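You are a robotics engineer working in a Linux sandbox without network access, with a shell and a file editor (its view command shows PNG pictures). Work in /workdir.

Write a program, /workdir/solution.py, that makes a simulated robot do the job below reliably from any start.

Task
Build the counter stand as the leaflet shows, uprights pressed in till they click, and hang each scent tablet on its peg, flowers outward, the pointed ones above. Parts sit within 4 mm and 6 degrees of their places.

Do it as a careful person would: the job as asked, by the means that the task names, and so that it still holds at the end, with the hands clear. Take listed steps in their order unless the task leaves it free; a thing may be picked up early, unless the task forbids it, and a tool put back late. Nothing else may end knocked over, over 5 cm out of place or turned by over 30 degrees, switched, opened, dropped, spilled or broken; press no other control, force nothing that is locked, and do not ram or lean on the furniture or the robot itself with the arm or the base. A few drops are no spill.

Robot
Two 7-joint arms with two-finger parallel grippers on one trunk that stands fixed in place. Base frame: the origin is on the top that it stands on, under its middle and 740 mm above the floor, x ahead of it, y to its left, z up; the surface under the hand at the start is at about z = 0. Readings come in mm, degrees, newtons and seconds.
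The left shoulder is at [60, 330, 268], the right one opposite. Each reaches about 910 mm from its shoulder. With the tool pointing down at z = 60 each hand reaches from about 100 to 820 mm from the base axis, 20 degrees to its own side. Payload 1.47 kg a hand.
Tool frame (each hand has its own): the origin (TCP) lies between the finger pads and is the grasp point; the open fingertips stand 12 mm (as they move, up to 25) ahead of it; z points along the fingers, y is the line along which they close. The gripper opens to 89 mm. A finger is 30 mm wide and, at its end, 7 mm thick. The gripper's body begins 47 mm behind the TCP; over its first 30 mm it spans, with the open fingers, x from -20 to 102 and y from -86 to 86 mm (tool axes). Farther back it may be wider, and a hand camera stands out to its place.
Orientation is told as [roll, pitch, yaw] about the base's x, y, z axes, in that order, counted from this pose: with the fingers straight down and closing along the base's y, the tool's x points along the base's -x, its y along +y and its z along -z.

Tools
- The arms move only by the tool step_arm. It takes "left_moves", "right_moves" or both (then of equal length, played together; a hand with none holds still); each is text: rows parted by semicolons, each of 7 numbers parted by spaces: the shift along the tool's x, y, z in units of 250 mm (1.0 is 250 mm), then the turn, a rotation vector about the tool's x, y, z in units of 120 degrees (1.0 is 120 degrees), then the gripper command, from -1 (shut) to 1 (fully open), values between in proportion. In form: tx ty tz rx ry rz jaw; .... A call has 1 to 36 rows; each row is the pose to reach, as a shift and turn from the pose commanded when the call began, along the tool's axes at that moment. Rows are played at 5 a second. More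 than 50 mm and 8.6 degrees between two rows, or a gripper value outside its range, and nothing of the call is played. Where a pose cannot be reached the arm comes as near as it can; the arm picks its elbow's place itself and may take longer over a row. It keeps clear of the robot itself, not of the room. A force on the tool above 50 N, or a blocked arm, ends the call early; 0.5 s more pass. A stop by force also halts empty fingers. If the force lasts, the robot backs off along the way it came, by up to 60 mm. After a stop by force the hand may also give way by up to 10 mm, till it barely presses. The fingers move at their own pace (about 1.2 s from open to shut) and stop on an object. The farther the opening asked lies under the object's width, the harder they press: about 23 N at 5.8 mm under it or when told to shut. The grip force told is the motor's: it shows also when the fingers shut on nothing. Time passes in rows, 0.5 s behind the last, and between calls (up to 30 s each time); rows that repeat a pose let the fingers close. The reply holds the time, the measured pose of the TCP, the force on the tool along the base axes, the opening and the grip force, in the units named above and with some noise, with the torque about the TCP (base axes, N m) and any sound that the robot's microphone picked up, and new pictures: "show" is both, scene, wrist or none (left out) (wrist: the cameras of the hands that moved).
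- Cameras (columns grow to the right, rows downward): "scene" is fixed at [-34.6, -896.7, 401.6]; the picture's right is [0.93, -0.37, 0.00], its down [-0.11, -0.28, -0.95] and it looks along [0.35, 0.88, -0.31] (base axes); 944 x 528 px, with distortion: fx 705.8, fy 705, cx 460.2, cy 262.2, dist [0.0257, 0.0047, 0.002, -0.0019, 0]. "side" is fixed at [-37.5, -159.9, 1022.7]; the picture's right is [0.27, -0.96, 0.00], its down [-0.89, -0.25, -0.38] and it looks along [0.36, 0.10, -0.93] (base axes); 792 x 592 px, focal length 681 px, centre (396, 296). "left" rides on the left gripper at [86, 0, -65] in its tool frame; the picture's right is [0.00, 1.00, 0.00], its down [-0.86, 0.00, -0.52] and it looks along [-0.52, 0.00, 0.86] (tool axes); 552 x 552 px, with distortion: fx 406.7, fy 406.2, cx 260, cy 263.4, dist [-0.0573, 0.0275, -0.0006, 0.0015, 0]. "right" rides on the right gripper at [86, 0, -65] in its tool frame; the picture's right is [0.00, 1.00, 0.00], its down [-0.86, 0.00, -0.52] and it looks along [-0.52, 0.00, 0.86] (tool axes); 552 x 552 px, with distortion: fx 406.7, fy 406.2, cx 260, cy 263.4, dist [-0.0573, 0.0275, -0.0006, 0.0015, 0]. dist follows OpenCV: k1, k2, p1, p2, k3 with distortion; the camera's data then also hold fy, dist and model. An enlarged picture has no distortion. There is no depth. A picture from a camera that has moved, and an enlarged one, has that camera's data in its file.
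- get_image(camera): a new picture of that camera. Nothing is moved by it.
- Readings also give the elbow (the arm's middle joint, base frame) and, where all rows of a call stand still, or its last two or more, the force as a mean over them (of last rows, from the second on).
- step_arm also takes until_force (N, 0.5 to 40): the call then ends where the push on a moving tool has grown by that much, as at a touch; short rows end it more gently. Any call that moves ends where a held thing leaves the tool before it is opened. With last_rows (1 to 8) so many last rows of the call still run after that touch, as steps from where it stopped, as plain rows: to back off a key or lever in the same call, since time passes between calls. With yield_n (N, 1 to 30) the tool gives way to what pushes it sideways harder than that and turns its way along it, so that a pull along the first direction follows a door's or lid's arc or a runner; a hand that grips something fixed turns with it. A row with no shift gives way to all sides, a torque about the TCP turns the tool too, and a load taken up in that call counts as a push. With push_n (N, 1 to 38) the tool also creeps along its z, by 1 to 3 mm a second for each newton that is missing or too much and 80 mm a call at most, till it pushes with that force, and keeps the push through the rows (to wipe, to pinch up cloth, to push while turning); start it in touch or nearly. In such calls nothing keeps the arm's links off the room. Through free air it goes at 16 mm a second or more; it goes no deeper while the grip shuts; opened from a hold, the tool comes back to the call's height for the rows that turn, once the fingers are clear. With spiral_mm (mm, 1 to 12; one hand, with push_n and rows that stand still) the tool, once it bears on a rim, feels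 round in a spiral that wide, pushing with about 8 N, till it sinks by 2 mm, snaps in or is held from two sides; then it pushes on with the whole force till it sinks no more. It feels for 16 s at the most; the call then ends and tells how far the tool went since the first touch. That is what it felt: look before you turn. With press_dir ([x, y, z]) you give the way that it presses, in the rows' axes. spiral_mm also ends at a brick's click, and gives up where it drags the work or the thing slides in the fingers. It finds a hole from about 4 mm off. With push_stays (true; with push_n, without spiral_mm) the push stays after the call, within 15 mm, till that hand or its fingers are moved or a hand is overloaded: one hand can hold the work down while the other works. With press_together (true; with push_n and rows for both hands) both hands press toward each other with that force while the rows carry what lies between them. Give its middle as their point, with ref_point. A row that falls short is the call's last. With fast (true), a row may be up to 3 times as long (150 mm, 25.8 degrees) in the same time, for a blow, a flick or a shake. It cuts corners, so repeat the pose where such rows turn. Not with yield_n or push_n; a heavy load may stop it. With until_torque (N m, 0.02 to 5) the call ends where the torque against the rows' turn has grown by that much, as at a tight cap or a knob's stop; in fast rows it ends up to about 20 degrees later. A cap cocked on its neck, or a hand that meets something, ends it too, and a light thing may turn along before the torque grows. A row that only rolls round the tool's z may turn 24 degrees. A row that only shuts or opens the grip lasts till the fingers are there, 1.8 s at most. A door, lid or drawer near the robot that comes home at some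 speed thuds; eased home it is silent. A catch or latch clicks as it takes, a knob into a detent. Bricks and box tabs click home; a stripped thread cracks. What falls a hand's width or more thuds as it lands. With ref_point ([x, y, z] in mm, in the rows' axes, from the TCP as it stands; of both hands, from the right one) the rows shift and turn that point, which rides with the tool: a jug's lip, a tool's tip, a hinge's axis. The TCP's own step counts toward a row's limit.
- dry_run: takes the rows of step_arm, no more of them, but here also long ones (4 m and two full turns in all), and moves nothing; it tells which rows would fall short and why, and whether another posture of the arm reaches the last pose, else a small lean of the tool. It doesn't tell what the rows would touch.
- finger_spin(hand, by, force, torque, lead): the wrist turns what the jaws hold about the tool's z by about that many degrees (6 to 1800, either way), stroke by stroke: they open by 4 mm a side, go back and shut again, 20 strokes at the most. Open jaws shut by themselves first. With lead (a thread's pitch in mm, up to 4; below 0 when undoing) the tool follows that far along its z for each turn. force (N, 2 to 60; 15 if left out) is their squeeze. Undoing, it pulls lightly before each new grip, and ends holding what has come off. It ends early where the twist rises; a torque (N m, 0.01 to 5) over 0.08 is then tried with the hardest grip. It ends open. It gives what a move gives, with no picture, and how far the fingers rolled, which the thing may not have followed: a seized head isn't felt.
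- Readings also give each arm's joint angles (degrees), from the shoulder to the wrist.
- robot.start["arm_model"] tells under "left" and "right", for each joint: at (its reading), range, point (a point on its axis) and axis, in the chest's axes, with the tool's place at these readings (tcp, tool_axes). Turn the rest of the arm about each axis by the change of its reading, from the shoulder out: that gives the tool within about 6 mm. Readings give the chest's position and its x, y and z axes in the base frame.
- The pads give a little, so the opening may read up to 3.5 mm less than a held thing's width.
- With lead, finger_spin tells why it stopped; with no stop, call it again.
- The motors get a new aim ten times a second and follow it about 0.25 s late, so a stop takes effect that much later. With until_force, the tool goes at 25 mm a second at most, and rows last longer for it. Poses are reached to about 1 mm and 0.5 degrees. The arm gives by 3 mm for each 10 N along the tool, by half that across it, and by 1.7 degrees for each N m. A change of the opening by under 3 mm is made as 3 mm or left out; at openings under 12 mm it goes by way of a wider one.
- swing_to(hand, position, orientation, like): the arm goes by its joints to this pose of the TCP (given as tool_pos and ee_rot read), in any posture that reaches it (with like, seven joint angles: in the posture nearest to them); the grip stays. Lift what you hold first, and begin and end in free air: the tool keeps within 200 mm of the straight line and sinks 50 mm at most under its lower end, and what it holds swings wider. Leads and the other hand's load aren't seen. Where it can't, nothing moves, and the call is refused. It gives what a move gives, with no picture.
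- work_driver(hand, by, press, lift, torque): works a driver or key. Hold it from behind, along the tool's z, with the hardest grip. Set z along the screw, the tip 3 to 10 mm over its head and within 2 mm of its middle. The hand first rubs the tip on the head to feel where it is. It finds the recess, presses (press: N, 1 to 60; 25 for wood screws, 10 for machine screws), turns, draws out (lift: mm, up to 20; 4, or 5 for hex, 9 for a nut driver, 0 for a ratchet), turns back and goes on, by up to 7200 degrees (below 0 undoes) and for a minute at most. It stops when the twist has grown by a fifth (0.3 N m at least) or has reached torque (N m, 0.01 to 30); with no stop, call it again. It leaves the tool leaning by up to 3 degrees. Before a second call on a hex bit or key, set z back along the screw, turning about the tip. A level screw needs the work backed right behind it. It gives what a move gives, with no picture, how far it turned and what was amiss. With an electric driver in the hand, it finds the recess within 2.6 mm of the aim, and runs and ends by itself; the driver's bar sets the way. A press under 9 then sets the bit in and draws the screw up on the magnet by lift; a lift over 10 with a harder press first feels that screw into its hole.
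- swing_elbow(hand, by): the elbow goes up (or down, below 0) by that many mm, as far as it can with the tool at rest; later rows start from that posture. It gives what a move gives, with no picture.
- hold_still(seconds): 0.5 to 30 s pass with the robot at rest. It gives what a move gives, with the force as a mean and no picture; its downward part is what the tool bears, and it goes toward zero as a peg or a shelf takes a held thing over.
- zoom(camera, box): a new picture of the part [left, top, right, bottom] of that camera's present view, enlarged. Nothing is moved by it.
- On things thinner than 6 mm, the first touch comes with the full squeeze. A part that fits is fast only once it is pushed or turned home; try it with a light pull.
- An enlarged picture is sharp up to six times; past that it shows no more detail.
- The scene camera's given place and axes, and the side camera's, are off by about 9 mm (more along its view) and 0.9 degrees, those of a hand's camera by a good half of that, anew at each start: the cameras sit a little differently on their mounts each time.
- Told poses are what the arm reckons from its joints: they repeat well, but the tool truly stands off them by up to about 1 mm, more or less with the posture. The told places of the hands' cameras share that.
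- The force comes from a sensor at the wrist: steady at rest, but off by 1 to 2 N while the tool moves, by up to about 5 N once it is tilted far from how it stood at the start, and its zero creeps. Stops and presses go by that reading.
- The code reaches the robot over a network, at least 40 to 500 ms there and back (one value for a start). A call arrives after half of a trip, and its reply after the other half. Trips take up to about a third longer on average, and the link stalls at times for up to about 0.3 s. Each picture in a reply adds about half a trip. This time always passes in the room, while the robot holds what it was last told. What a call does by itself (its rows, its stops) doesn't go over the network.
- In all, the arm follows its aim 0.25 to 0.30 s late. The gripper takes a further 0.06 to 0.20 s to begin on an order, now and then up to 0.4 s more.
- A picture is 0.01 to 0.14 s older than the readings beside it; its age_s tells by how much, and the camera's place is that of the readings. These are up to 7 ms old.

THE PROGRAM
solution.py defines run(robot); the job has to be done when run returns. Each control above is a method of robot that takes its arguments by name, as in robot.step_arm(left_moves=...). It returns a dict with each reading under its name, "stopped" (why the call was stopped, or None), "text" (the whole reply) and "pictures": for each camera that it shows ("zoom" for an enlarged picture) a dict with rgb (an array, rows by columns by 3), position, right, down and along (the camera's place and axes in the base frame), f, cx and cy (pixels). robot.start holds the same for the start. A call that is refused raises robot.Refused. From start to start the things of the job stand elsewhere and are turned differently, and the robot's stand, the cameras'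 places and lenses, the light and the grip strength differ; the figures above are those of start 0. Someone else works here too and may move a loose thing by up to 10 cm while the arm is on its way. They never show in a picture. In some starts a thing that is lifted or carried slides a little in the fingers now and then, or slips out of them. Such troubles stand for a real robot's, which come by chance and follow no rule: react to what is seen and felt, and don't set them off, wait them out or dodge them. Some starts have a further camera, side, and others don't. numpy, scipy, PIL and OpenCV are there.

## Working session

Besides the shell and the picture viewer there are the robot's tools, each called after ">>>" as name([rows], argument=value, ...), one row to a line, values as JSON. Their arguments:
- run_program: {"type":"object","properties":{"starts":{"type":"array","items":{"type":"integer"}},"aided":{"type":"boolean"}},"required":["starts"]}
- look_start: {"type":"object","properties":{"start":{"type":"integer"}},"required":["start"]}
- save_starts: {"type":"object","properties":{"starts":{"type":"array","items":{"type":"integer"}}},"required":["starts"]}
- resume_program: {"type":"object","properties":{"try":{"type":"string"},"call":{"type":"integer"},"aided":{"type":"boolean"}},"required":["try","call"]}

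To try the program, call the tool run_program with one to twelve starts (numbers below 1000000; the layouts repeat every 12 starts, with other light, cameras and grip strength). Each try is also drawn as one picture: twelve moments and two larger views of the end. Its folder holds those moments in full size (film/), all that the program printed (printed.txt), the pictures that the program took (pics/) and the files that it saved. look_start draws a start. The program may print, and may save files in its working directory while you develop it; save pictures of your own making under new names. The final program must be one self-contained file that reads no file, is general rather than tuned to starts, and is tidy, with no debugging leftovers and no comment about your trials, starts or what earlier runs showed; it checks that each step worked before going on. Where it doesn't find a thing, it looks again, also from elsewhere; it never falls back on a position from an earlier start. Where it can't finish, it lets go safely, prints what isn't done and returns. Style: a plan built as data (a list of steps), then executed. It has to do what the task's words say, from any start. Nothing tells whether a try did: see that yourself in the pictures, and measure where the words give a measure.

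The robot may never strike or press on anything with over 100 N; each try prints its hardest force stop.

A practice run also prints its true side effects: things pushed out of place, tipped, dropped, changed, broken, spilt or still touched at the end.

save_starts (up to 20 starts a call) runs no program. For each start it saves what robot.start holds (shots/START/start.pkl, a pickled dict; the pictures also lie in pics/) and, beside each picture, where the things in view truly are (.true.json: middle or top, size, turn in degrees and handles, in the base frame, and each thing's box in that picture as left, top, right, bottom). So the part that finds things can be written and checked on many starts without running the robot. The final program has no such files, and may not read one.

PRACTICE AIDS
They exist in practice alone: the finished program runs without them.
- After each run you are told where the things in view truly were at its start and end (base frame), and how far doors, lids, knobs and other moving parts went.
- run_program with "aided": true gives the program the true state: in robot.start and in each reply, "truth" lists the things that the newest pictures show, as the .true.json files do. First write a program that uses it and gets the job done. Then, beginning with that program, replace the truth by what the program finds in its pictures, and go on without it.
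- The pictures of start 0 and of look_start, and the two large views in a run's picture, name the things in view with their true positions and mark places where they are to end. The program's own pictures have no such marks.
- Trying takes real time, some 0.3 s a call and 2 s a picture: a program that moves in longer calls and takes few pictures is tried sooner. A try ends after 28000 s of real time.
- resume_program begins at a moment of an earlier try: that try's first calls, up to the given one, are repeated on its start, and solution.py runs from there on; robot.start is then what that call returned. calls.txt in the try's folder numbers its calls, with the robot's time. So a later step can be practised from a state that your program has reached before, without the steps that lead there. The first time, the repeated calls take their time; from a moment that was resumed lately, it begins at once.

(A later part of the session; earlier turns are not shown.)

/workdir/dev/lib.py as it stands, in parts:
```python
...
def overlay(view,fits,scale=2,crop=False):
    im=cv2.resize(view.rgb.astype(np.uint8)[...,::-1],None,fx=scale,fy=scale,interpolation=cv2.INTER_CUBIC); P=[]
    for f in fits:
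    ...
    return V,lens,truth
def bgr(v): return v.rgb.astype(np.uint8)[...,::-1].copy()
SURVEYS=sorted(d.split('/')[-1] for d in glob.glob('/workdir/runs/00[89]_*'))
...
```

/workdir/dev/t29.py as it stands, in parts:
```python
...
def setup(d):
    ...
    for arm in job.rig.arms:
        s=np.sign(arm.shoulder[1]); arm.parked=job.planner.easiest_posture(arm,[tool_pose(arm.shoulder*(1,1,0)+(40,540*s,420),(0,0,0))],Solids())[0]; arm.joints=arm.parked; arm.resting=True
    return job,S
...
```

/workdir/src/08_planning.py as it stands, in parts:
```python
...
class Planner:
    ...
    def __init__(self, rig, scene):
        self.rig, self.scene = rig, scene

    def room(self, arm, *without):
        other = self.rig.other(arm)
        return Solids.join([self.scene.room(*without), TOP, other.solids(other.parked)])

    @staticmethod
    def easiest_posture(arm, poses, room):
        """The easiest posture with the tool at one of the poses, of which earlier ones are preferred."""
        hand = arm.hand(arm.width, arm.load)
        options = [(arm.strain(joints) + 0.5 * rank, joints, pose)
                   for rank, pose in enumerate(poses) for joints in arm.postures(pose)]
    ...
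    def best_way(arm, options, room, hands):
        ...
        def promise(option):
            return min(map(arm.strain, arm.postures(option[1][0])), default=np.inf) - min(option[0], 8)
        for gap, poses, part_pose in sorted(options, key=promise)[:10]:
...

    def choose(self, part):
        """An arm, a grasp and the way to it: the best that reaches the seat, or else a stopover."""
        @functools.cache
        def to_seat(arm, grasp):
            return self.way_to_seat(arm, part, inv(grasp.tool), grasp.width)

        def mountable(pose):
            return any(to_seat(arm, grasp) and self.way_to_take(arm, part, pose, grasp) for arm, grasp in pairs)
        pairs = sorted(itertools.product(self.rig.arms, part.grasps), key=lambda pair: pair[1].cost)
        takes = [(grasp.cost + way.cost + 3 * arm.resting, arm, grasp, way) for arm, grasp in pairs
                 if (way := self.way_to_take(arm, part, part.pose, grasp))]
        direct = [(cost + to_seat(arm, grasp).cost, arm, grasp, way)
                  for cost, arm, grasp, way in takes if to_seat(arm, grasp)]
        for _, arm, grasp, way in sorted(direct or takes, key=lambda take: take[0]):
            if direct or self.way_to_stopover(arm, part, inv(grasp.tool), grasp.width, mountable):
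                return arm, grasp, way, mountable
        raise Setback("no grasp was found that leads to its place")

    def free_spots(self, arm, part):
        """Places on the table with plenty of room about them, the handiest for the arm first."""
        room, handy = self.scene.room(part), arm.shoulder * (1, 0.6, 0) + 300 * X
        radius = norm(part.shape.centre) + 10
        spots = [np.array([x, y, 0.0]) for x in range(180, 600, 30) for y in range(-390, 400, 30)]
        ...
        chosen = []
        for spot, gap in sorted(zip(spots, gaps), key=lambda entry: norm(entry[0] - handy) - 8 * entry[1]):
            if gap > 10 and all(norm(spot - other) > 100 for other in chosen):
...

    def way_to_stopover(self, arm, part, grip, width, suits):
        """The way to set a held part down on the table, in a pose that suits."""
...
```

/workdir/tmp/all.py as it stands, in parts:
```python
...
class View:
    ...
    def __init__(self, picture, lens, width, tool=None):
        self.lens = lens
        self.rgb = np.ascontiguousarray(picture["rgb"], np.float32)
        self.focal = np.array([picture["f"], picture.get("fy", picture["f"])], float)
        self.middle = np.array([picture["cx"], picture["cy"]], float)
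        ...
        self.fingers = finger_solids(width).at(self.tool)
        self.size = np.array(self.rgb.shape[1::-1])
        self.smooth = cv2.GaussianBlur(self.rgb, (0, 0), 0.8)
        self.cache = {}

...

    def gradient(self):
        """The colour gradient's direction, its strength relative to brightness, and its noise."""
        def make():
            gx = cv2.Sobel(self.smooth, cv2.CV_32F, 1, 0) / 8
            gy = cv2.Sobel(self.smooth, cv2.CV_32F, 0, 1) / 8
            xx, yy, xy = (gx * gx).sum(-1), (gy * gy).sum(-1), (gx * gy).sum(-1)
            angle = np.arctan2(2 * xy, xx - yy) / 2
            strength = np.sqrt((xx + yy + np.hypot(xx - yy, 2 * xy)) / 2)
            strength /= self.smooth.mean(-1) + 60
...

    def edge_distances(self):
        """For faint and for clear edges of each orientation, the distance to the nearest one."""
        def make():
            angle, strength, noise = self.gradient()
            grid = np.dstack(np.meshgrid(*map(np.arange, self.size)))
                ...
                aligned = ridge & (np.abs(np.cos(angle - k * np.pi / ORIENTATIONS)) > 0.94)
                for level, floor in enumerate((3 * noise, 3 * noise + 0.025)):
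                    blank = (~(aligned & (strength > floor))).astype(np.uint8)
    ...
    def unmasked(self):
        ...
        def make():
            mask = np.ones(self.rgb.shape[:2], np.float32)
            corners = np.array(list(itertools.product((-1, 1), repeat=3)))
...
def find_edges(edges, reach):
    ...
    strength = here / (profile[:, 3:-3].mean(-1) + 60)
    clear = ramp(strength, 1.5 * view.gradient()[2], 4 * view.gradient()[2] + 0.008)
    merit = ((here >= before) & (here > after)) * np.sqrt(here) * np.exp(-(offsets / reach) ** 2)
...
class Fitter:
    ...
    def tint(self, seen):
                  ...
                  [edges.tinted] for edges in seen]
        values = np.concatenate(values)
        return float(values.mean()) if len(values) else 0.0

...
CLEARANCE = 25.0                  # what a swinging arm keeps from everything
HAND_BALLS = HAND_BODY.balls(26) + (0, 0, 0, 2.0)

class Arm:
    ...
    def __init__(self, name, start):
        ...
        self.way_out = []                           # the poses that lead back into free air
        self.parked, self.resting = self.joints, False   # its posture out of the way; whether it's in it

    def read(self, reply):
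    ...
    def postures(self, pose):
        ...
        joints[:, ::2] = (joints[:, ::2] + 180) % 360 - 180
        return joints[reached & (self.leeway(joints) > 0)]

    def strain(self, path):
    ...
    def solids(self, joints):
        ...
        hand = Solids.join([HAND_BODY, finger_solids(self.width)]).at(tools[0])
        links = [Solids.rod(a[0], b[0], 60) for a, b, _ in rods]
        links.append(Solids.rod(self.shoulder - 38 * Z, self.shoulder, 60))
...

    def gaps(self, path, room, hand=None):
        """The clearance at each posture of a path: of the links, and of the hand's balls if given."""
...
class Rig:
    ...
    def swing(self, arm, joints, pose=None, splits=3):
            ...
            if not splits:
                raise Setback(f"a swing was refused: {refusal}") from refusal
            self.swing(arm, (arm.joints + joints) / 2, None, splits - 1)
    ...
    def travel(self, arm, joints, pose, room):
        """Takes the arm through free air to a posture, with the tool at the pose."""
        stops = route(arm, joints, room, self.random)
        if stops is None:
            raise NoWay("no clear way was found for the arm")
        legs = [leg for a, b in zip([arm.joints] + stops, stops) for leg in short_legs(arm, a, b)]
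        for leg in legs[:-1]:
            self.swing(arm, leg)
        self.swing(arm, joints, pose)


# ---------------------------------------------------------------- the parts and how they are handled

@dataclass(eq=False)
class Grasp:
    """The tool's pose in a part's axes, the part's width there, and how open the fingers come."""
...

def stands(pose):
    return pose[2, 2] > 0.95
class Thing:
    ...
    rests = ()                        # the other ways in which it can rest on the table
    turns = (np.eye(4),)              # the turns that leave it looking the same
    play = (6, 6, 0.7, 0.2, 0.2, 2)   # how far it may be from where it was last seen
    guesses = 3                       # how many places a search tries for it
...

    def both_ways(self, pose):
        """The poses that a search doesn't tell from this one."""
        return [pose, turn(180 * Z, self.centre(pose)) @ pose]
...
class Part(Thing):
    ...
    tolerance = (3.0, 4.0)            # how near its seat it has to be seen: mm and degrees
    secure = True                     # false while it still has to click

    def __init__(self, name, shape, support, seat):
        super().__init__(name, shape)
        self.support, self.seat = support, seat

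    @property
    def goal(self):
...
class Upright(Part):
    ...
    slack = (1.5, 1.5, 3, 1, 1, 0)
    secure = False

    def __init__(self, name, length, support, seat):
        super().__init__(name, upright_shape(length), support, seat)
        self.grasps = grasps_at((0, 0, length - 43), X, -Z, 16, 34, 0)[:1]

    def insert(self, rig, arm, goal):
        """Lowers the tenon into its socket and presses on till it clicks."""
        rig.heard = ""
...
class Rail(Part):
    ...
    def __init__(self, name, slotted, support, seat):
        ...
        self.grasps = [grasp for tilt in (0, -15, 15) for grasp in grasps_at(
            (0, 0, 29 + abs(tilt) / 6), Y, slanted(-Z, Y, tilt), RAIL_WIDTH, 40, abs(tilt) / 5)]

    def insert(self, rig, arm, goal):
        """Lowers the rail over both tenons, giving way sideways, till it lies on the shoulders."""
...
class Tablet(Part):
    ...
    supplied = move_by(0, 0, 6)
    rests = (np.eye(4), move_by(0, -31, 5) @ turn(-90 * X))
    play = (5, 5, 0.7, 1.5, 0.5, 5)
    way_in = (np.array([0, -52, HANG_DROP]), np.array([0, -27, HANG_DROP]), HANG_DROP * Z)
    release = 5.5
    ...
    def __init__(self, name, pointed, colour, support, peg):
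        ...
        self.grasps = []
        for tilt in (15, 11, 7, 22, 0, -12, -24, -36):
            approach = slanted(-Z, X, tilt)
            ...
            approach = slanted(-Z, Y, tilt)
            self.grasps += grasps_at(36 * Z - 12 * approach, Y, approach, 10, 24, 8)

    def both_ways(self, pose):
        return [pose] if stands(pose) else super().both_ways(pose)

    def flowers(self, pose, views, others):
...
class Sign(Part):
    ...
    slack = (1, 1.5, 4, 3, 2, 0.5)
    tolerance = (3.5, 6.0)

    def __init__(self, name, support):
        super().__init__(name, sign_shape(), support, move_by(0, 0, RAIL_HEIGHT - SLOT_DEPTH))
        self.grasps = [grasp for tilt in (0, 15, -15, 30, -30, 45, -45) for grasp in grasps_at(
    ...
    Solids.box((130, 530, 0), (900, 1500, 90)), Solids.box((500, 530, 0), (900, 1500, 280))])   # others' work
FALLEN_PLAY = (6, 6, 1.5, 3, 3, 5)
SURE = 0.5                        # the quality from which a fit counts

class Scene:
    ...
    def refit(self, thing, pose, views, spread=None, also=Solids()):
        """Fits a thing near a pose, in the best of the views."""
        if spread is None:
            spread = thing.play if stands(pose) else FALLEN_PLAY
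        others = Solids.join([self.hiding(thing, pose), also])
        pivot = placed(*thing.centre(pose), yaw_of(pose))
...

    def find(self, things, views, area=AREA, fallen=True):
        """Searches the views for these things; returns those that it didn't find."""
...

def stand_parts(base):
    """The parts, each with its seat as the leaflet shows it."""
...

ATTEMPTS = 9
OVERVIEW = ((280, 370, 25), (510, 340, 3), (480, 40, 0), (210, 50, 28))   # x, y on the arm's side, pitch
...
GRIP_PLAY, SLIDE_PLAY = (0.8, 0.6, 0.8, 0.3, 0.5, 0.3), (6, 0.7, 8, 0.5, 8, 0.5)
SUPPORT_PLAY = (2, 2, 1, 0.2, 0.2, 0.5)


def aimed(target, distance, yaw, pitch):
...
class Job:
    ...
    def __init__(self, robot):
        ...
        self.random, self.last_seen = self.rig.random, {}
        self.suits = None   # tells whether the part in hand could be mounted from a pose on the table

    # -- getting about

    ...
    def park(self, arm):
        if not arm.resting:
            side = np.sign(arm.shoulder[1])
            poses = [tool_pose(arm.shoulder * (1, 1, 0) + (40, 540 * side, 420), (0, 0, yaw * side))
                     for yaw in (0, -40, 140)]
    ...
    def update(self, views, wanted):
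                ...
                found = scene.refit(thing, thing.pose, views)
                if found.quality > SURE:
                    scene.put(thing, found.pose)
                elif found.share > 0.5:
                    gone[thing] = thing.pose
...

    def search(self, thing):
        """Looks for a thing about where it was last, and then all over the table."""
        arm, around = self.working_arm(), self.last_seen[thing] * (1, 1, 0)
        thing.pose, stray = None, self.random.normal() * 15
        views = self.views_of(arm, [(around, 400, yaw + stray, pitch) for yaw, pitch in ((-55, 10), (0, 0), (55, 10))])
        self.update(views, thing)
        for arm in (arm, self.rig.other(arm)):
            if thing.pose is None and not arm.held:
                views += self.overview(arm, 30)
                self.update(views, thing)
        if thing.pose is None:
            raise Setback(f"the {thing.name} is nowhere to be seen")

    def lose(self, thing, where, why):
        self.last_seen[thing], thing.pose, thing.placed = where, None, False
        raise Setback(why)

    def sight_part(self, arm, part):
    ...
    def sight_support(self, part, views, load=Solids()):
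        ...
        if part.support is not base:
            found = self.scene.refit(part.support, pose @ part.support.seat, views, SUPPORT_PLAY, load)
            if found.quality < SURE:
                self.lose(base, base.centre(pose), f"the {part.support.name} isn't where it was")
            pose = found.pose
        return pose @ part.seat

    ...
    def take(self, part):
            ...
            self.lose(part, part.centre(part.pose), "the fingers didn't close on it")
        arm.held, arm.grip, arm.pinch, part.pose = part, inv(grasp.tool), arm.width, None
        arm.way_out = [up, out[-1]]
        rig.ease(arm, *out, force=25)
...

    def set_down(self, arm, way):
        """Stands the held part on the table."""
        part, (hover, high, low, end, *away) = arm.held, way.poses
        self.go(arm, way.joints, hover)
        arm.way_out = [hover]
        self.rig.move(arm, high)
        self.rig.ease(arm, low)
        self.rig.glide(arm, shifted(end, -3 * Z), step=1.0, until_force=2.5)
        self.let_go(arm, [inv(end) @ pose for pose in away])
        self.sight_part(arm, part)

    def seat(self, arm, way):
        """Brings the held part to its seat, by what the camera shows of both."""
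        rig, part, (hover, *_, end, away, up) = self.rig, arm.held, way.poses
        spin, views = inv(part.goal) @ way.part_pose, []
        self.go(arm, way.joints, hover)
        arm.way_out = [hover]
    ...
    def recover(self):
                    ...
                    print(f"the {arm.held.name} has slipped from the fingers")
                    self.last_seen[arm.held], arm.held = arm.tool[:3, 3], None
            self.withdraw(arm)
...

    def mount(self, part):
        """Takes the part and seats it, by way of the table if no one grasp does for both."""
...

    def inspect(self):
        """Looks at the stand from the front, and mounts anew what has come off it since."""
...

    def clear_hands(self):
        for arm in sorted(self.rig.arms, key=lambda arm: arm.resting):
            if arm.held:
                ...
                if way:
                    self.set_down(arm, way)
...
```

View /workdir/tmp/a.png

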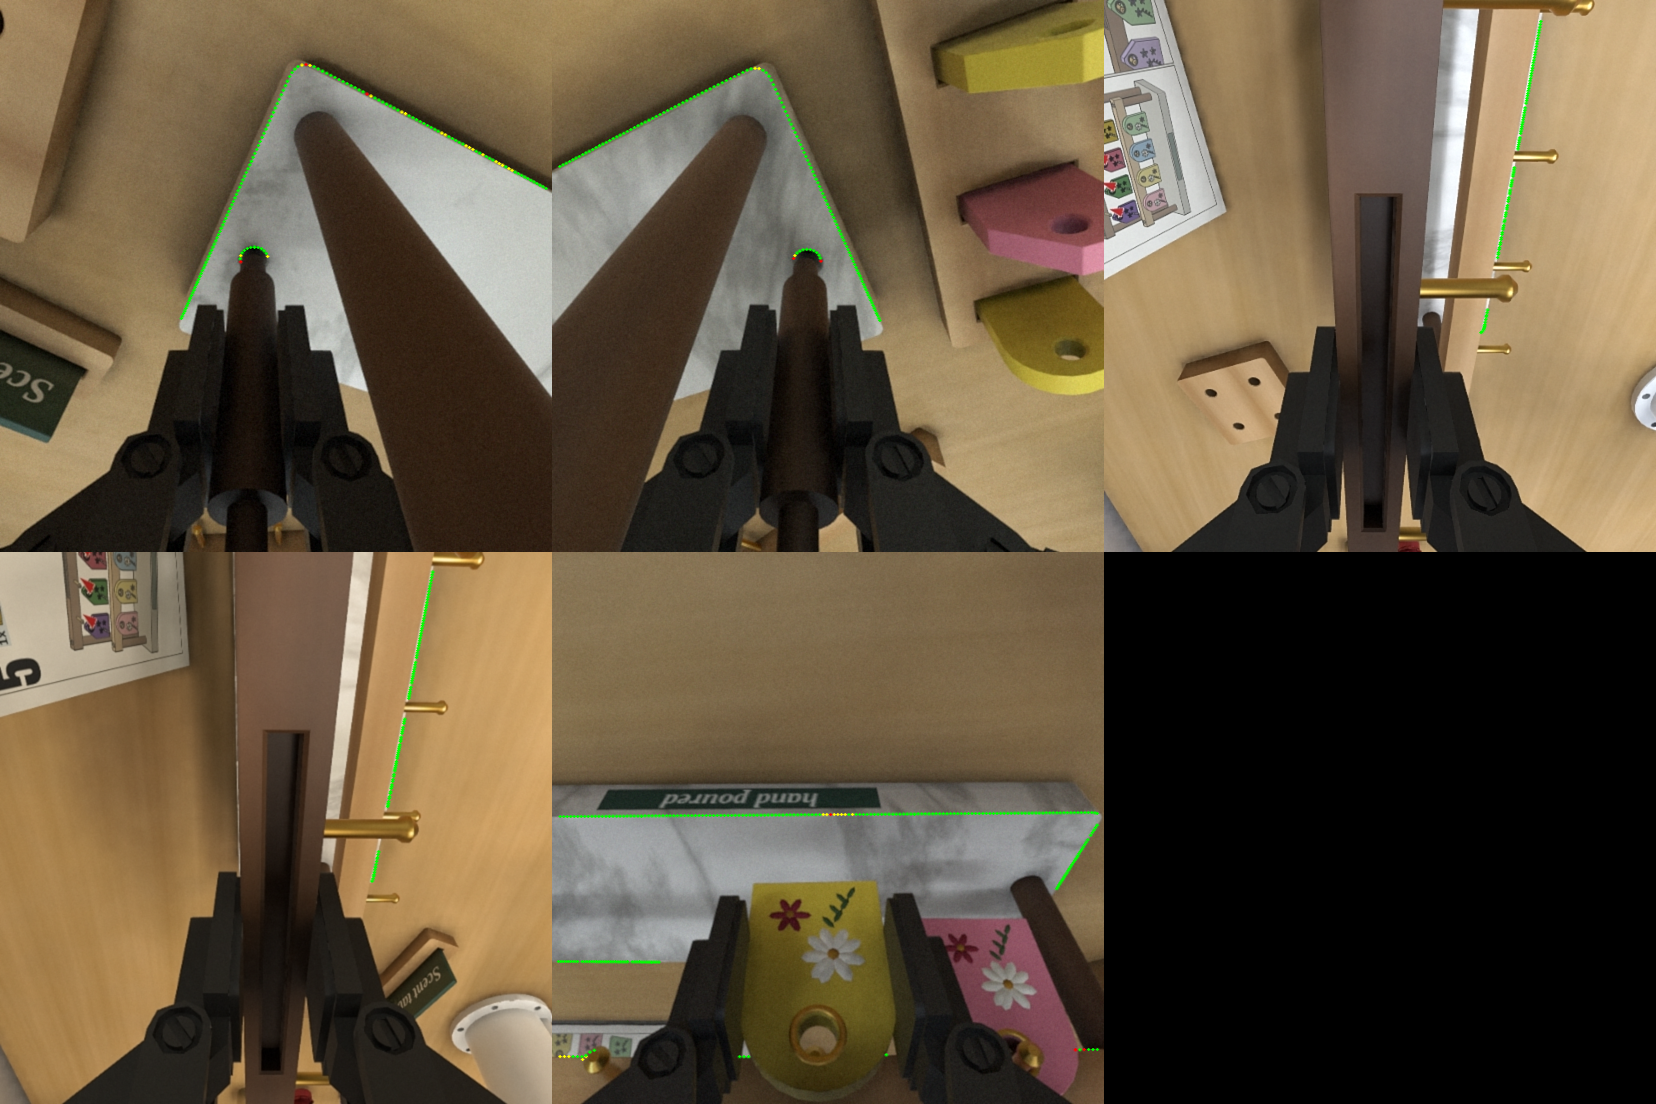

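```bash
cd /workdir; export OMP_NUM_THREADS=1; python3 dev/calls.py 011_start107 184-200 | cut -c1-190; python3 dev/calls.py 011_start96 149-153 | cut -c1-260; head -5 runs/011_start104/printed.txt; tail -4 runs/011_start107/printed.txt
```

```text
184 step_ l {'until_force': 8.0} 12 rows to [-0.7 -0.3 53.1 -0.1 -0.2  0.   0.2] -> [ 245.4 -201.2   46.6] [  0 -11  -4] w53.2 F[1 0 0]  
185 step_ l  2 rows to [ 0.  0.  0.  0.  0.  0. -1.] -> [ 245.2 -201.1   46.8] [  0 -11  -4] w41.6 F[0 0 0]  
186 step_ l {'until_force': 25} 7 rows to [ -6.4   0.  -34.4   0.    0.    0.   -1. ] -> [ 245.  -201.3   81.8] [  0 -11  -4] w41.6 F[0 0 0]  
187 step_ l  5 rows to [ -20.1    0.  -108.2    0.     0.     0.    -1. ] -> [ 243.5 -201.5  191.9] [  0 -11  -4] w41.6 F[1 0 0]  
188 swing l  to [270 178 211] [  0 -11   1] like [  42  -52    0  163   -8   62 -134] -> [269.7 178.4 211. ] [  0 -11   1] w41.6 F[1 0 0] q[  43  -52   -1  162   -9   62 -133]  
189 step_ l {'show': 'wrist'} 1 rows to [ 0.  0.  0.  0.  0.  0. -1.] -> [269.9 177.9 211.3] [  0 -11   1] w41.6 F[1 0 0]  
190 step_ l  5 rows to [ 20.5   2.6 108.3  -0.1  -0.4   0.1  -1. ] -> [270.6 180.4 101.1] [  0 -11   1] w41.6 F[0 0 0]  
191 step_ l {'until_force': 8.0} 5 rows to [-24.5  -0.    4.8   0.    0.    0.   -1. ] -> [295.3 181.2 101.6] [  0 -12   1] w41.6 F[1 0 0]  
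192 step_ l {'show': 'wrist'} 1 rows to [ 0.  0.  0.  0.  0.  0. -1.] -> [295.5 180.9 101.6] [  0 -12   1] w41.6 F[1 0 0]  
193 step_ l {'until_force': 8.0} 1 rows to [ 0.6 -1.2 -0.2  0.   0.4 -0.  -1. ] -> [294.7 179.7 101.4] [  0 -11   1] w41.6 F[1 0 0]  
194 step_ l {'until_force': 3.5} 14 rows to [-26.5  -0.    5.3   0.    0.    0.   -1. ] -> [322.  179.6 101.8] [  0 -11   1] w41.6 F[0 0 0]  
195 step_ l {'until_force': 2} 3 rows to [ 0.4  0.   2.3  0.   0.   0.  -1. ] -> [321.5 180.   99.6] [  0 -11   1] w41.6 F[1 0 0]  
196 step_ l  2 rows to [0.  0.  0.  0.  0.  0.  0.1] -> [321.5 179.9  99.5] [  0 -11   1] w47.6 F[1 0 0]  
197 step_ l  12 rows to [ -21.    -0.  -160.7    0.     0.    -0.     0.1] -> [311.1 179.9 260.6] [  0 -11   1] w47.6 F[0 0 0]  
198 step_ l {'show': 'wrist'} 1 rows to [0.  0.  0.  0.  0.  0.  0.1] -> [311.3 180.  260.3] [  0 -11   1] w47.6 F[0 0 0]  
199 step_ l  2 rows to [0.  0.  0.  0.  0.  0.  0.2] -> [311.3 180.1 260.3] [  0 -11   1] w53.6 F[1 0 0]  
200 step_ l  2 rows to [0.  0.  0.  0.  0.  0.  0.2] -> [311.3 180.  260.3] [  0 -11   1] w53.6 F[1 0 0]  
149 step_ l {'until_force': 8.0} 7 rows to [-0.8  0.6 29.3  0.1  0.2 -0.  -0.1] -> [157.3  -9.8  29.5] [  0   0 100] w39.6 F[0 0 0]  
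150 step_ l  2 rows to [ 0.  0.  0.  0.  0.  0. -1.] -> [157.2  -9.7  29.7] [  0   0 100] w18.0 F[0 0 2]  
151 step_ l {'until_force': 25} 8 rows to [ -0.  -0. -35.   0.   0.   0.  -1.] -> [157.3  -9.4  64.7] [  0   0 100] w18.0 F[ 0  0 -1]  
152 step_ l  5 rows to [  -0.1   -0.  -110.     0.     0.     0.    -1. ] -> [156.9  -8.8 173.1] [  0   0 100] w0.0 F[0 0 0] thud stopped in row 5 (left hand): the held thing left the tool; the commanded pose is now the 
153 step_ l  6 rows to [ 0.  0.  0.  0.  0.  0. -1.] -> [157.   -9.2 172.9] [  0   0 100] w0.0 F[0 0 0]  
[56] find the parts: not found: right tall upright
[181]    swing off [ 54.8   1.6   0.  112.6  -0.1  65.8  27.4] [-28.    0.2  28.3   0.1  -1.   -0.2   0.7]
[266] mount the yellow arched tablet: the plain rail isn't where it was
[335] mount the purple pointed tablet: a swing was refused: it found no way there; nothing moved
[341] mount the purple pointed tablet: a swing was refused: it found no way there; nothing moved
[206] mount the yellow arched tablet: no clear way was found for the arm
[207] mount the yellow arched tablet: no clear way was found for the arm
[209] Not done: mount the yellow arched tablet; mount the blue arched tablet; mount the green arched tablet; mount the purple pointed tablet; mount the green pointed tablet; mount the pink pointed tablet; mount the yellow pointed tablet
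[209] robot time 718.3 cpu 167
```

```bash
cd /workdir; export OMP_NUM_THREADS=1; python3 - <<'EOF'
import sys; sys.path.insert(0,'dev')
from ed import *
# ---- vision: memory, neutral tint
sub(V,'''        self.rgb = np.ascontiguousarray(picture["rgb"], np.float32)
''','')
sub(V,'''        self.size = np.array(self.rgb.shape[1::-1])
        self.smooth = cv2.GaussianBlur(self.rgb, (0, 0), 0.8)
''','''        self.smooth = cv2.GaussianBlur(np.ascontiguousarray(picture["rgb"], np.float32), (0, 0), 0.8)
        self.size = np.array(self.smooth.shape[1::-1])
        self.noise = max(float(np.percentile(self.gradient()[1], 35)), 0.003)
''')
cut(V,'    def gradient(self):','    def edge_distances','''    def gradient(self):
        """The colour gradient's direction, and its strength relative to brightness."""
        gx, gy = (cv2.Sobel(self.smooth, cv2.CV_32F, *order) / 8 for order in ((1, 0), (0, 1)))
        xx, yy, xy = (gx * gx).sum(-1), (gy * gy).sum(-1), (gx * gy).sum(-1)
        strength = np.sqrt((xx + yy + np.hypot(xx - yy, 2 * xy)) / 2)
        return np.arctan2(2 * xy, xx - yy) / 2, strength / (self.smooth.mean(-1) + 60)

''')
sub(V,"angle, strength, noise = self.gradient()","angle, strength = self.gradient()")
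sub(V,"(3 * noise, 3 * noise + 0.025)","(3 * self.noise, 3 * self.noise + 0.025)")
sub(V,"1.5 * view.gradient()[2], 4 * view.gradient()[2] + 0.008","1.5 * view.noise, 4 * view.noise + 0.008")
sub(V,"self.rgb.shape[:2]","self.smooth.shape[:2]")
sub(V,'''        values = np.concatenate(values)
        return float(values.mean()) if len(values) else 0.0''','''        return float(np.concatenate([*values, np.full(4, 0.4)]).mean())''')
sub('dev/lib.py',"view.rgb.astype","view.smooth.astype"); sub('dev/lib.py',"v.rgb.astype","v.smooth.astype")
# ---- arm
sub(A,'''HAND_BALLS = ''','''PARKED = (-160, 18, 65, 80, 0, 85, 90)   # out to the side, with the shoulder's bulge turned away
HAND_BALLS = ''')
sub(A,'''        self.parked, self.resting = self.joints, False   # its posture out of the way; whether it's in it
''','''        self.resting = False                        # whether it is parked
        self.barred = []                            # postures that it couldn't be brought to
''')
sub(A,'''        return joints[reached & (self.leeway(joints) > 0)]
''','''        for barred in self.barred:
            reached &= np.abs(joints - barred).max(1) > 10
        return joints[reached & (self.leeway(joints) > 0)]
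''')
cut(A,'''        links = [Solids.rod(a[0], b[0], 60)''','    def gaps(','''        links = [Solids.rod(a[0], b[0], radius) for a, b, radius in rods]
        bulge = self.shoulder - 60 * np.sign(self.shoulder[1]) * self.chain(joints)[2][0, SHOULDER]
        return Solids.join([self.column, Solids.rod(self.shoulder, bulge, 84), Solids.join([hand, *links]).grown(30)])

''')
sub(A,'raise Setback(f"a swing was refused','raise NoWay(f"a swing was refused')
cut(A,'        stops = route(arm, joints, room, self.random)',None,'''        stops = route(arm, joints, room, self.random)
        try:
            if stops is None:
                raise NoWay("no clear way was found for the arm")
            legs = [leg for a, b in zip([arm.joints] + stops, stops) for leg in short_legs(arm, a, b)]
            for leg in legs[:-1]:
                self.swing(arm, leg)
            self.swing(arm, joints, pose)
        except NoWay:
            arm.barred.append(joints)
            raise
''')
EOF
cat > /tmp/a.py <<'EOF'
import sys; sys.path.insert(0,'/workdir/dev')
from lib import *
st=pickle.load(open('/workdir/runs/011_start102/log.pkl','rb'))[0][2]
for h in HANDS:
    a=Arm(h,st); T,p,ax=a.chain(np.array(PARKED,float)); print(h,T[0][:3,3],T[0][:3,2],p[0][[3,5]],ax[0][1],a.leeway(np.array(PARKED,float)))
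exec(open('dev/t26.py').read().split("for d in sorted")[0].split('from lib import *')[1])
n0=len(D)
D+=[(*((Lm,Rm) if h=='left' else (Rm,Lm)),q,qo,ok) for h,q,qo,ok in pickle.load(open('/workdir/runs/015_start102/data.pkl','rb'))]
G=np.array([next(a.gaps(q,o.solids(qo),a.hand(88))) for a,o,q,qo,ok in D]); Y=np.array([d[-1] for d in D])
print(np.sort(G[~Y])[-12:],np.sort(G[Y])[:30])
EOF
python3 /tmp/a.py
```

```text
left [-35.88 860.21 400.82] [ 0.26  0.15 -0.95] [[-28.83 412.83 539.9 ]
 [-90.13 747.47 626.78]] [-0.34 -0.94  0.  ] 9.0
right [ -36.07 -860.36  400.75] [ 0.26 -0.15 -0.95] [[ -28.95 -413.01  539.92]
 [ -90.29 -747.72  626.72]] [ 0.34 -0.94  0.  ] 9.0
[-9.26 -8.86 -8.61 -8.1  -6.42 -6.27 -4.5  -3.06 -2.15  1.15 10.69 11.61] [-27.85 -25.92 -25.45 -22.79 -20.66 -20.01 -19.14 -18.52 -17.38 -17.13 -16.94 -16.63 -16.42 -16.05 -15.86 -15.76 -15.74 -15.65 -15.19 -14.98 -13.89 -13.71 -13.47 -13.15 -12.31 -12.03 -11.69 -11.45
 -11.01 -10.95]
```

```bash
cd /workdir; export OMP_NUM_THREADS=1; python3 - <<'EOF'
import sys; sys.path.insert(0,'dev')
from ed import *
# ---- parts
sub(PA,'''def stands(pose):''','''def grasps_lying(floor, closing, down, leans, width, opening):
    """Grasps of a part that lies on the table at the point floor, leaning about the closing line."""
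    grasps = []
    for lean in leans:
        approach, angle = slanted(down, closing, lean), np.radians(abs(lean))
        tip = floor - down * (1.5 + 15.5 * np.sin(angle))
        grasps += grasps_at(tip - fingertip(width) * approach, closing, approach, width, opening, UNUSUAL)
    return grasps


def stands(pose):''')
sub(PA,'''@dataclass(eq=False)
class Grasp:''','''UNUSUAL = 10.0   # grasps that cost this much are only thought of when no other will do


@dataclass(eq=False)
class Grasp:''')
sub(PA,'''    turns = (np.eye(4),)              # the turns that leave it looking the same
''','''    leans = ()                        # and the ways in which it may lean on something
    turns = (np.eye(4),)              # the turns that leave it looking the same
''')
sub(PA,'''        self.support, self.seat = support, seat
''','''        self.support, self.seat = support, seat
        self.home = None              # where it was taken from its holder, if it can go back there
''')
sub(PA,'''    secure = True                     # false while it still has to click
''','''    secure = True                     # false while it still has to click
    returnable = False                # whether it goes back into its holder as into its seat
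''')
sub(PA,'''    secure = False

''','''    secure, returnable = False, True

''')
sub(PA,'''X, -Z, 16, 34, 0)[:1]
''','''X, -Z, 16, 34, 0)[:1]
        for z in (length - 45, length - 70):
            self.grasps += grasps_lying(np.array([0, 8, z]), X, Y, (-40, -20, 0), 16, 36)
''')
sub(PA,'''RAIL_WIDTH, 40, abs(tilt) / 5)]
''','''RAIL_WIDTH, 40, abs(tilt) / 5)]
        self.grasps += grasps_lying(np.array([0, 9, 11]), Z, Y, (0, -20, 20, -38, 38), RAIL_HEIGHT, 42)
''')
sub(PA,'''    rests = (np.eye(4), move_by(0, -31, 5) @ turn(-90 * X))
''','''    rests = (move_by(0, -31, 5) @ turn(-90 * X), np.eye(4), move_by(-31, 0, 21) @ turn(90 * Y))
    leans = tuple(move_by(0, 0, z) @ turn(-tilt * X) @ turn(roll * Y) @ move_by(0, 0, -31)
                  for tilt, roll, z in ((90, 0, 22), (60, 0, 28), (30, 0, 40), (60, 90, 26), (25, 90, 34),
                                        (60, 180, 28), (30, 180, 40), (45, 45, 34), (45, -45, 34)))
''')
sub(PA,"np.array([0, -52, HANG_DROP])","np.array([0, -42, HANG_DROP])")
sub(PA,"for tilt in (15, 11, 7, 22, 0, -12, -24, -36):","for tilt in (15, 11, 7, 22, 30, 0, -12, -24, -36):")
sub(PA,'''Y, approach, 10, 24, 8)
''','''Y, approach, 10, 24, 8)
        for side in (-1, 1):
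            self.grasps += grasps_lying(np.array([0, 5 * side, 22]), X, side * Y, side * np.array([-45, -25, 0]),
                                        TABLET_WIDTH, 56)
''')
sub(PA,'''    tolerance = (3.5, 6.0)

''','''    tolerance = (3.5, 6.0)
    returnable = True

''')
# ---- planning
sub(P,'''        self.rig, self.scene = rig, scene
''','''        self.rig, self.scene = rig, scene
        self.daring = 0.0   # grows with each setback, so that the next choices are other ones

    def whim(self):
        return self.daring * self.rig.random.normal()
''')
sub(P,"other.solids(other.parked)","other.solids(PARKED)")
sub(P,'''    @staticmethod
    def easiest_posture(arm, poses, room):''','''    def easiest_posture(self, arm, poses, room):''')
sub(P,"arm.strain(joints) + 0.5 * rank,","arm.strain(joints) + 0.5 * rank + self.whim(),")
sub(P,'''    @staticmethod
    def best_way(arm, options, room, hands):''','''    def best_way(self, arm, options, room, hands):''')
sub(P,"            return min(map(arm.strain, arm.postures(option[1][0])), default=np.inf) - min(option[0], 8)","""            strain = min(map(arm.strain, arm.postures(option[1][0])), default=np.inf)
            return strain - min(option[0], 8) + self.whim()""")
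cut(P,'    def choose(self, part):','    def free_spots','''    def choose(self, part):
        """An arm, a grasp and the way to it: the best that reaches the seat, or else a stopover."""
        @functools.cache
        def to_seat(arm, grasp):
            return self.way_to_seat(arm, part, inv(grasp.tool), grasp.width)

        def mountable(pose):
            return any(to_seat(arm, grasp) and self.way_to_take(arm, part, pose, grasp)
                       for arm, grasp in pairs if grasp.cost < UNUSUAL)
        pairs = sorted(itertools.product(self.rig.arms, part.grasps), key=lambda pair: pair[1].cost)
        for unusual in (False, True):
            takes = [(grasp.cost + way.cost + 4 * arm.resting + self.whim(), arm, grasp, way)
                     for arm, grasp in pairs if (grasp.cost >= UNUSUAL) == unusual
                     and (way := self.way_to_take(arm, part, part.pose, grasp))]
            direct = [(cost + to_seat(arm, grasp).cost, arm, grasp, way)
                      for cost, arm, grasp, way in takes if to_seat(arm, grasp)]
            for _, arm, grasp, way in sorted(direct or takes, key=lambda take: take[0]):
                if direct or self.way_to_stopover(arm, part, inv(grasp.tool), grasp.width, mountable):
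                    return arm, grasp, way, mountable
        raise Setback("no grasp was found that leads to its place")

''')
cut(P,'    def way_to_stopover(',None,'''    def way_to_stopover(self, arm, part, grip, width, suits=lambda pose: True):
        """The way to put a held part back into its holder or down on the table, in a pose that suits."""
        rests = part.rests if len(part.holder.radii) else (part.supplied, *part.rests)
        poses = [placed(*spot, yaw) @ rest for rest in sorted(rests, key=stands, reverse=True)
                 for spot in self.free_spots(arm, part) for yaw in (-90, -45, -135, 0, 180, 45, 135, 90)]
        goals = [(pose, [pose[2, :3] * z for z in (50, 8, 0)]) for pose in poses]
        for goal, way_in in [(part.home, part.way_in)] * (part.home is not None) + goals:
            way = self.way_to_leave(arm, part, grip, width, goal, way_in)
            if way and suits(goal):
                return way
        return None
''')
sub(P,"key=lambda entry: norm(entry[0] - handy) - 8 * entry[1]):","key=lambda entry: norm(entry[0] - handy) - 8 * (entry[1] + self.whim())):")
EOF
grep -n "holder" src/08_planning.py src/07_scene.py src/09_job.py | cut -c1-170
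```

```text
src/08_planning.py:140:        """The way to put a held part back into its holder or down on the table, in a pose that suits."""
src/08_planning.py:141:        rests = part.rests if len(part.holder.radii) else (part.supplied, *part.rests)
src/07_scene.py:24:    def solids(self, *without, holders=True):
src/07_scene.py:27:        return Solids.join(known + [thing.stand for thing in self.things if holders])
src/07_scene.py:29:    def room(self, *without, holders=True):
src/07_scene.py:31:        solids = [self.solids(*without, holders=holders), FIXTURES]
src/07_scene.py:42:        """Notes a thing's pose; what is mounted on it goes along, and so does its holder."""
src/07_scene.py:44:        if thing.in_holder(pose) and not thing.placed:
src/07_scene.py:45:            thing.stand = thing.holder.at(placed(*pose[:3, 3], yaw_of(pose)))
src/07_scene.py:52:        holder = thing.holder.at(pose) if thing.in_holder(pose) else Solids()
src/07_scene.py:53:        return Solids.join([self.solids(thing, holders=False), holder])
src/07_scene.py:89:                free = self.solids(holders=False).gap(carry_balls(found.pose, shape.balls)) > -2.5
```

```bash
cd /workdir; export OMP_NUM_THREADS=1; python3 - <<'EOF'
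import sys; sys.path.insert(0,'dev')
from ed import *
sub(SC,"FALLEN_PLAY = (6, 6, 1.5, 3, 3, 5)\n","")
sub(SC,'''SURE = 0.5 ''','''LEANING_PLAY = (8, 8, 8, 11, 11, 9)
SURE = 0.5 ''')
sub(PA,'''    def both_ways(self, pose):
        """The poses''','''    def play_at(self, pose):
        return self.play if stands(pose) and pose[2, 3] < self.supplied[2, 3] + 3 else (5, 5, 1.5, 3, 3, 4)

    def lies(self):
        """The ways in which it may have come to rest after a fall: flat, raised, or leaning."""
        flat = [*self.rests, *([] if len(self.holder.radii) else [self.supplied])]
        return flat, [shifted(rest, 16 * Z) for rest in flat] + list(self.leans)

    def both_ways(self, pose):
        """The poses''')
sub(P,'''        rests = part.rests if len(part.holder.radii) else (part.supplied, *part.rests)
        poses = [placed(*spot, yaw) @ rest for rest in sorted(rests, key=stands, reverse=True)''','''        poses = [placed(*spot, yaw) @ rest for rest in sorted(part.lies()[0], key=stands, reverse=True)''')
sub(SC,'''        if spread is None:
            spread = thing.play if stands(pose) else FALLEN_PLAY
''','''        spread = thing.play_at(pose) if spread is None else spread
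''')
cut(SC,'    def find(self, things','def stand_parts','''    def sightings(self, thing, atlas, fallen):
        """Fits of the thing at the likeliest places, as it is supplied or as it may have fallen."""
        flat, askew = thing.lies() if fallen else ([thing.supplied], [])
        for rests, spread in ((flat, None), (askew, LEANING_PLAY)):
            for seed in (seed for rest in rests for seed in atlas.scan(thing.shape, rest, thing.guesses)):
                for pose in thing.both_ways(seed):
                    found = self.refit(thing, pose, atlas.views, spread)
                    if spread and found.quality > 0.6 * SURE:
                        found = self.refit(thing, found.pose, atlas.views, np.divide(spread, 3))
                    if found.quality > SURE:
                        yield found

    def find(self, things, views, fallen=True):
        """Searches the views for these things; returns those that it didn't find."""
        atlas = Atlas(views, *AREA)
        for thing in things:
            thing.pose = None
        for has_fallen in (False, True)[:1 + fallen]:
            missing = [thing for thing in things if thing.pose is None and (thing.rests or not has_fallen)]
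            sightings = [(shape, found) for shape, thing in {thing.shape: thing for thing in missing}.items()
                         for found in self.sightings(thing, atlas, has_fallen)]
            for shape, found in sorted(sightings, key=lambda entry: -entry[1].quality * entry[1].share ** 0.5):
                thing = next((thing for thing in missing if thing.shape is shape and thing.pose is None), None)
                taken = Solids.join([self.solids(holders=False), TOP])
                if thing and (thing is self.base or taken.gap(carry_balls(found.pose, shape.balls)) > -3):
                    self.put(thing, found.pose)
        for thing in (thing for thing in things if thing.pose is not None):
            again = self.refit(thing, thing.pose, views, np.minimum(thing.play_at(thing.pose), 1.5))
            if again.quality > SURE:
                self.put(thing, again.pose)
        return [thing for thing in things if thing.pose is None]


''')
# ---- job
sub(J,"ATTEMPTS = 9","ATTEMPTS = 12")
sub(J,'''        self.suits = None   # tells whether the part in hand could be mounted from a pose on the table
''','''        self.suits = None   # tells whether the part in hand could be mounted from a pose on the table
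        self.tries = 0      # how often the part in hand has been brought to its seat
''')
cut(J,"            side = np.sign(arm.shoulder[1])\n            poses = [tool_pose(arm.shoulder","    def go(",'''            joints = np.array(PARKED, float)
            self.rig.travel(arm, joints, arm.chain(joints)[0][0], self.room(arm))
            arm.resting = True

''')
cut(J,'    def search(self, thing):','    def lose(','''    def search(self, thing):
        """Looks for a thing about where it was last, and then all over the table."""
        arm, around, stray = self.working_arm(), self.last_seen[thing], self.random.normal() * 15
        views = self.views_of(arm, [(around, 380, yaw + stray, pitch) for yaw, pitch in ((-60, 5), (0, -8), (60, 5))])
        if isinstance(thing, Part) and norm(around - thing.centre(thing.goal)) < 30:
            found = self.scene.refit(thing, thing.goal, views, np.add(thing.slack, 1))
            if found.quality > SURE:
                return self.scene.put(thing, found.pose)
        self.update(views, thing)
        for arm in (arm, self.rig.other(arm)):
            if thing.pose is None and not self.rig.other(arm).held:
                views = views[-4:] + self.overview(arm, 30)
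                self.update(views, thing)
        if thing.pose is None:
            raise Setback(f"the {thing.name} is nowhere to be seen")

''')
sub(J,'''        if found.quality > SURE:
            pose = found.pose
        elif found.share > 0.2 or part.support is base:''','''        if found.score > MATCHES:
            pose = found.pose
        elif found.share > 0.12 or part.support is base:''')
sub(J,'''            found = self.scene.refit(part.support, pose @ part.support.seat, views, SUPPORT_PLAY, load)
            if found.quality < SURE:
                self.lose(base, base.centre(pose), f"the {part.support.name} isn't where it was")
            pose = found.pose
''','''            pose, on_base = pose @ part.support.seat, found.score > MATCHES
            found = self.scene.refit(part.support, pose, views, SUPPORT_PLAY, load)
            if found.score > MATCHES:
                pose = found.pose
            elif found.share > 0.2 or not on_base:
                self.lose(base, base.centre(base.pose), f"the {part.support.name} isn't where it was")
''')
sub(J,'''SUPPORT_PLAY = (2, 2, 1, 0.2, 0.2, 0.5)
''','''SUPPORT_PLAY = (2, 2, 1, 0.2, 0.2, 0.5)
MATCHES = 0.6   # the score from which a support counts as seen where it was
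''')
sub(J,'''        arm.held, arm.grip, arm.pinch, part.pose = part, inv(grasp.tool), arm.width, None
''','''        if part.returnable and part.home is None and part.in_holder(part.pose):
            part.home = part.pose
        arm.held, arm.grip, arm.pinch, part.pose, self.tries = part, inv(grasp.tool), arm.width, None, 0
''')
cut(J,'    def set_down(','    def seat(','''    def set_down(self, arm, way):
        """Stands the held part on the table or in its holder."""
        if way is None:
            raise Setback("there is no way to set it down")
        part, (hover, high, low, end, *away) = arm.held, way.poses
        self.go(arm, way.joints, hover)
        arm.way_out = [hover, high]
        self.rig.move(arm, high)
        self.rig.ease(arm, low)
        self.rig.glide(arm, shifted(end, -3 * Z), step=1.0, until_force=2.5)
        if not arm.holds() or arm.tool[2, 3] > end[2, 3] + 5:
            raise Setback("it couldn't be set down")
        self.let_go(arm, [inv(end) @ pose for pose in away])
        self.sight_part(arm, part)

''')
sub(J,'''        spin, views = inv(part.goal) @ way.part_pose, []
''','''        spin, views, self.tries = inv(part.goal) @ way.part_pose, [], self.tries + 1
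''')
sub(J,"self.last_seen[arm.held], arm.held = arm.tool[:3, 3], None","self.last_seen[arm.held], arm.held = arm.tool[:3, 3] * (1, 1, 0), None")
cut(J,'    def mount(self, part):','    def inspect(','''    def empty_hands(self, keep=None):
        for arm in self.rig.arms:
            if arm.held not in (None, keep):
                self.set_down(arm, self.planner.way_to_stopover(arm, arm.held, arm.grip, arm.pinch))

    def mount(self, part):
        """Takes the part and seats it, by way of the table if no one grasp does for both."""
        planner = self.planner
        for _ in range(4):
            if self.scene.base.pose is None:
                self.search(self.scene.base)
            self.empty_hands(keep=part)
            if self.working_arm().held is None:
                if part.pose is None:
                    self.search(part)
                if part.secure and (part.miss(part.pose, part.goal) < part.tolerance).all():
                    part.placed = True
                    return None
                self.take(part)
            arm = self.working_arm()
            hold = arm, part, arm.grip, arm.pinch
            way = planner.way_to_seat(*hold)
            stopover = None if way and self.tries < 4 else planner.way_to_stopover(*hold, self.suits)
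            if way and not stopover:
                return self.seat(arm, way)
            self.set_down(arm, stopover or planner.way_to_stopover(*hold))
        raise Setback("no grasp led to its place")

''')
cut(J,'    def clear_hands(',None,'''    def clear_hands(self):
        self.empty_hands()
        for arm in self.rig.arms:
            self.park(arm)

    def carry_out(self, step):
        """Does one step, taking it up again after each setback; tells whether it got done."""
        for arm in self.rig.arms:
            arm.barred = []
        for attempt in range(ATTEMPTS):
            self.planner.daring = 1.5 * max(attempt - 1, 0)
            try:
                self.recover()
                step.action(*step.arguments)
                return True
            except Setback as setback:
                print(f"{step.title}: {setback}")
        return False


@dataclass
class Step:
    title: str
    action: callable
    arguments: tuple = ()
    vital: bool = True   # whether the later steps build on it


def build_plan(job):
    return [Step("lift the hands", job.lift_hands),
            Step("find the parts", job.survey),
            *(Step(f"mount the {part.name}", job.mount, (part,), isinstance(part, (Upright, Rail)))
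              for part in job.scene.parts),
            Step("look the stand over", job.inspect)]


def run(robot):
    job = Job(robot)
    for step in build_plan(job):
        done = job.carry_out(step)
        if step.vital and not done:
            break
    job.carry_out(Step("take the hands away", job.clear_hands))
    if done:
        print("The stand is built and the tablets are hung.")
    else:
        missing = [part.name for part in job.scene.parts if not part.placed]
        print(f"Not done: {step.title}. Not in place: {', '.join(missing) or 'unknown'}.")
''')
sub('dev/t16.py',"s=np.sign(arm.shoulder[1]); arm.parked=job.planner.easiest_posture(arm,[tool_pose(arm.shoulder*(1,1,0)+(40,540*s,420),(0,0,0))],Solids())[0]; arm.joints=arm.parked; arm.resting=True","arm.joints=np.array(PARKED,float); arm.resting=True")
sub('dev/t29.py',"s=np.sign(arm.shoulder[1]); arm.parked=job.planner.easiest_posture(arm,[tool_pose(arm.shoulder*(1,1,0)+(40,540*s,420),(0,0,0))],Solids())[0]; arm.joints=arm.parked; arm.resting=True","arm.joints=np.array(PARKED,float); arm.resting=True")
EOF
(python3 dev/t16.py 0 1 2 3 4 5 > tmp/o1.txt &  python3 dev/t16.py 6 7 8 9 10 11 > tmp/o2.txt; wait); cat tmp/o1.txt tmp/o2.txt
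```

```text
008_start15: l0; l0; l0; l0; l0; l1; l1; l1; l1; l1 h64; l4; l6 h65; l0; l0; r0; 
009_start12: l0; l0 h65; l0; l0; l1; l1; l21 STOP; NONE(yellow arched tablet) 1s; l1; l21 STOP h65; NONE(purple pointed tablet) 1s; l21 STOP; l10 STOP; l2; r0; 
009_start13: l0; l0; l0; l0; r2 h64 q-111; r0; r1 h65; r11 STOP; r1; l1; l1 h65; l3 3s; l1 3s; l1 3s; r2; 
009_start14: l0; l0; l0; l0; l1; l1; r3; l4 STOP; l1; l21 STOP; l21 STOP; r2; l1; l1; r0; 
009_start16: l0; l0; l0; l0; l1; l1; l1; l3 h25; l1; l3; l4; l6 h65; l0; l0; r0; 
009_start17: l0; l0; l0; l0; l1; l0; l4 STOP h65; l12 STOP h25; l1; l21 STOP; NONE(purple pointed tablet) 1s; l1 h65; l4 h25; l0; l0; 
009_start18: l0; r0; r0; r0; r1; r0; r12 STOP; NONE(yellow arched tablet) 1s; r10 STOP; r12 STOP; r14 STOP; r4; r14 STOP; r12 STOP; r0; 
009_start19: l0; l0; l0; l0; l0; l0; r3; r11 STOP; r3; r3; r5; r2; r4; r2; r0; 
009_start20: l0; l0; l0; l0; l0; l1; l3; l3; l1; l1; l1; l1 3s; l1 4s; l1 3s; l0; 
009_start21: l0; l0; l0; l0; l0; l1; l1; l1; l1; l1; l1 h64; l1 h25; l1; l1; l0; 
009_start22: l0; l0; l0; l0; l0; l1; l3; l1 h25 q46; l1; l4 STOP; l12 STOP; l0; l0; l0; l0; 
009_start23: l0; l0; l0; l0; l0; l1; l3; l3 h25 q-107; l1; l1; l5 h65; l1; l1; l1 3s; l4; 
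```

```bash
cd /workdir; export OMP_NUM_THREADS=1; python3 dev/t31.py 1 7 | cut -d'|' -f1 | awk 'NR==1 || $2<24' | paste - - - - ; python3 dev/t31.py 6 7 | cut -d'|' -f1 | awk 'NR==1 || $2<24' | paste - - - -
```

```text
yellow arched tablet [ 171. -305.    6.] yaw -99.00 tilt 0.00 [322.43 -43.86  58.5 ] yaw -87.00 tilt 0.00	l 0 take gap-76 False 	l 1 take gap-76 False 	l 2 take gap-64 False 
l 3 take gap-64 False 	l 4 take gap-51 False 	l 5 take gap-55 False 	l 6 take gap-89 False 
l 7 take gap-89 False 	l 8 take gap-81 False 	l 9 take gap-81 False 	l 10 take gap-27 False 
l 11 take gap-54 False 	l 12 take gap-6 False 	l 13 take gap-45 False 	l 14 take gap-0 False 
l 15 take gap-28 False 	l 16 take gap-3 False 	l 17 take gap-6 False 	l 18 take gap-22 False 
l 19 take gap-24 False 	l 20 take gap-4 False 	l 21 take gap-7 False 	l 22 take gap-46 False 
l 23 take gap-46 False 	r 0 take noIK0 False 	r 1 take noIK0 False 	r 2 take noIK0 False 
r 3 take noIK0 False 	r 4 take noIK0 False 	r 5 take noIK0 False 	r 6 take noIK0 False 
r 7 take noIK0 False 	r 8 take noIK0 False 	r 9 take noIK0 False 	r 10 take noIK0 False 
r 11 take noIK0 False 	r 12 take noIK0 False 	r 13 take noIK0 False 	r 14 take gap-0 False 
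r 15 take nofollow False 	r 16 take gap-3 False 	r 17 take room1 self-6 False 	r 18 take noIK0 False 
r 19 take noIK0 False 	r 20 take noIK0 False 	r 21 take noIK0 False 	r 22 take noIK0 False 
r 23 take noIK0 False 			
yellow arched tablet [ 182. -370.    6.] yaw -97.00 tilt 0.00 [ 290.48 -109.14   58.5 ] yaw -83.00 tilt 0.00	l 0 take gap-83 False 	l 1 take gap-83 False 	l 2 take gap-70 False 
l 3 take gap-72 False 	l 4 take gap-55 False 	l 5 take gap-70 False 	l 6 take gap-109 False 
l 7 take gap-109 False 	l 8 take gap-105 False 	l 9 take gap-105 False 	l 10 take gap-22 False 
l 11 take gap-59 False 	l 12 take noIK0 False 	l 13 take gap-41 False 	l 14 take gap-1 False 
l 15 take gap-19 False 	l 16 take gap-4 False 	l 17 take noIK0 False 	l 18 take gap-22 False 
l 19 take gap-22 False 	l 20 take gap-17 False 	l 21 take gap-17 False 	l 22 take gap-3 False 
l 23 take gap-3 False 	r 0 take noIK0 False 	r 1 take noIK0 False 	r 2 take noIK0 False 
r 3 take noIK0 False 	r 4 take noIK0 False 	r 5 take noIK0 False 	r 6 take noIK0 False 
r 7 take noIK0 False 	r 8 take noIK0 False 	r 9 take noIK0 False 	r 10 take noIK0 False 
r 11 take noIK0 False 	r 12 take noIK0 False 	r 13 take noIK0 False 	r 14 take gap-1 False 
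r 15 take nofollow False 	r 16 take gap-4 False 	r 17 take room40 self7 False 	r 18 take noIK0 False 
r 19 take noIK0 False 	r 20 take noIK0 False 	r 21 take noIK0 False 	r 22 take noIK0 False 
r 23 take noIK0 False 			
```

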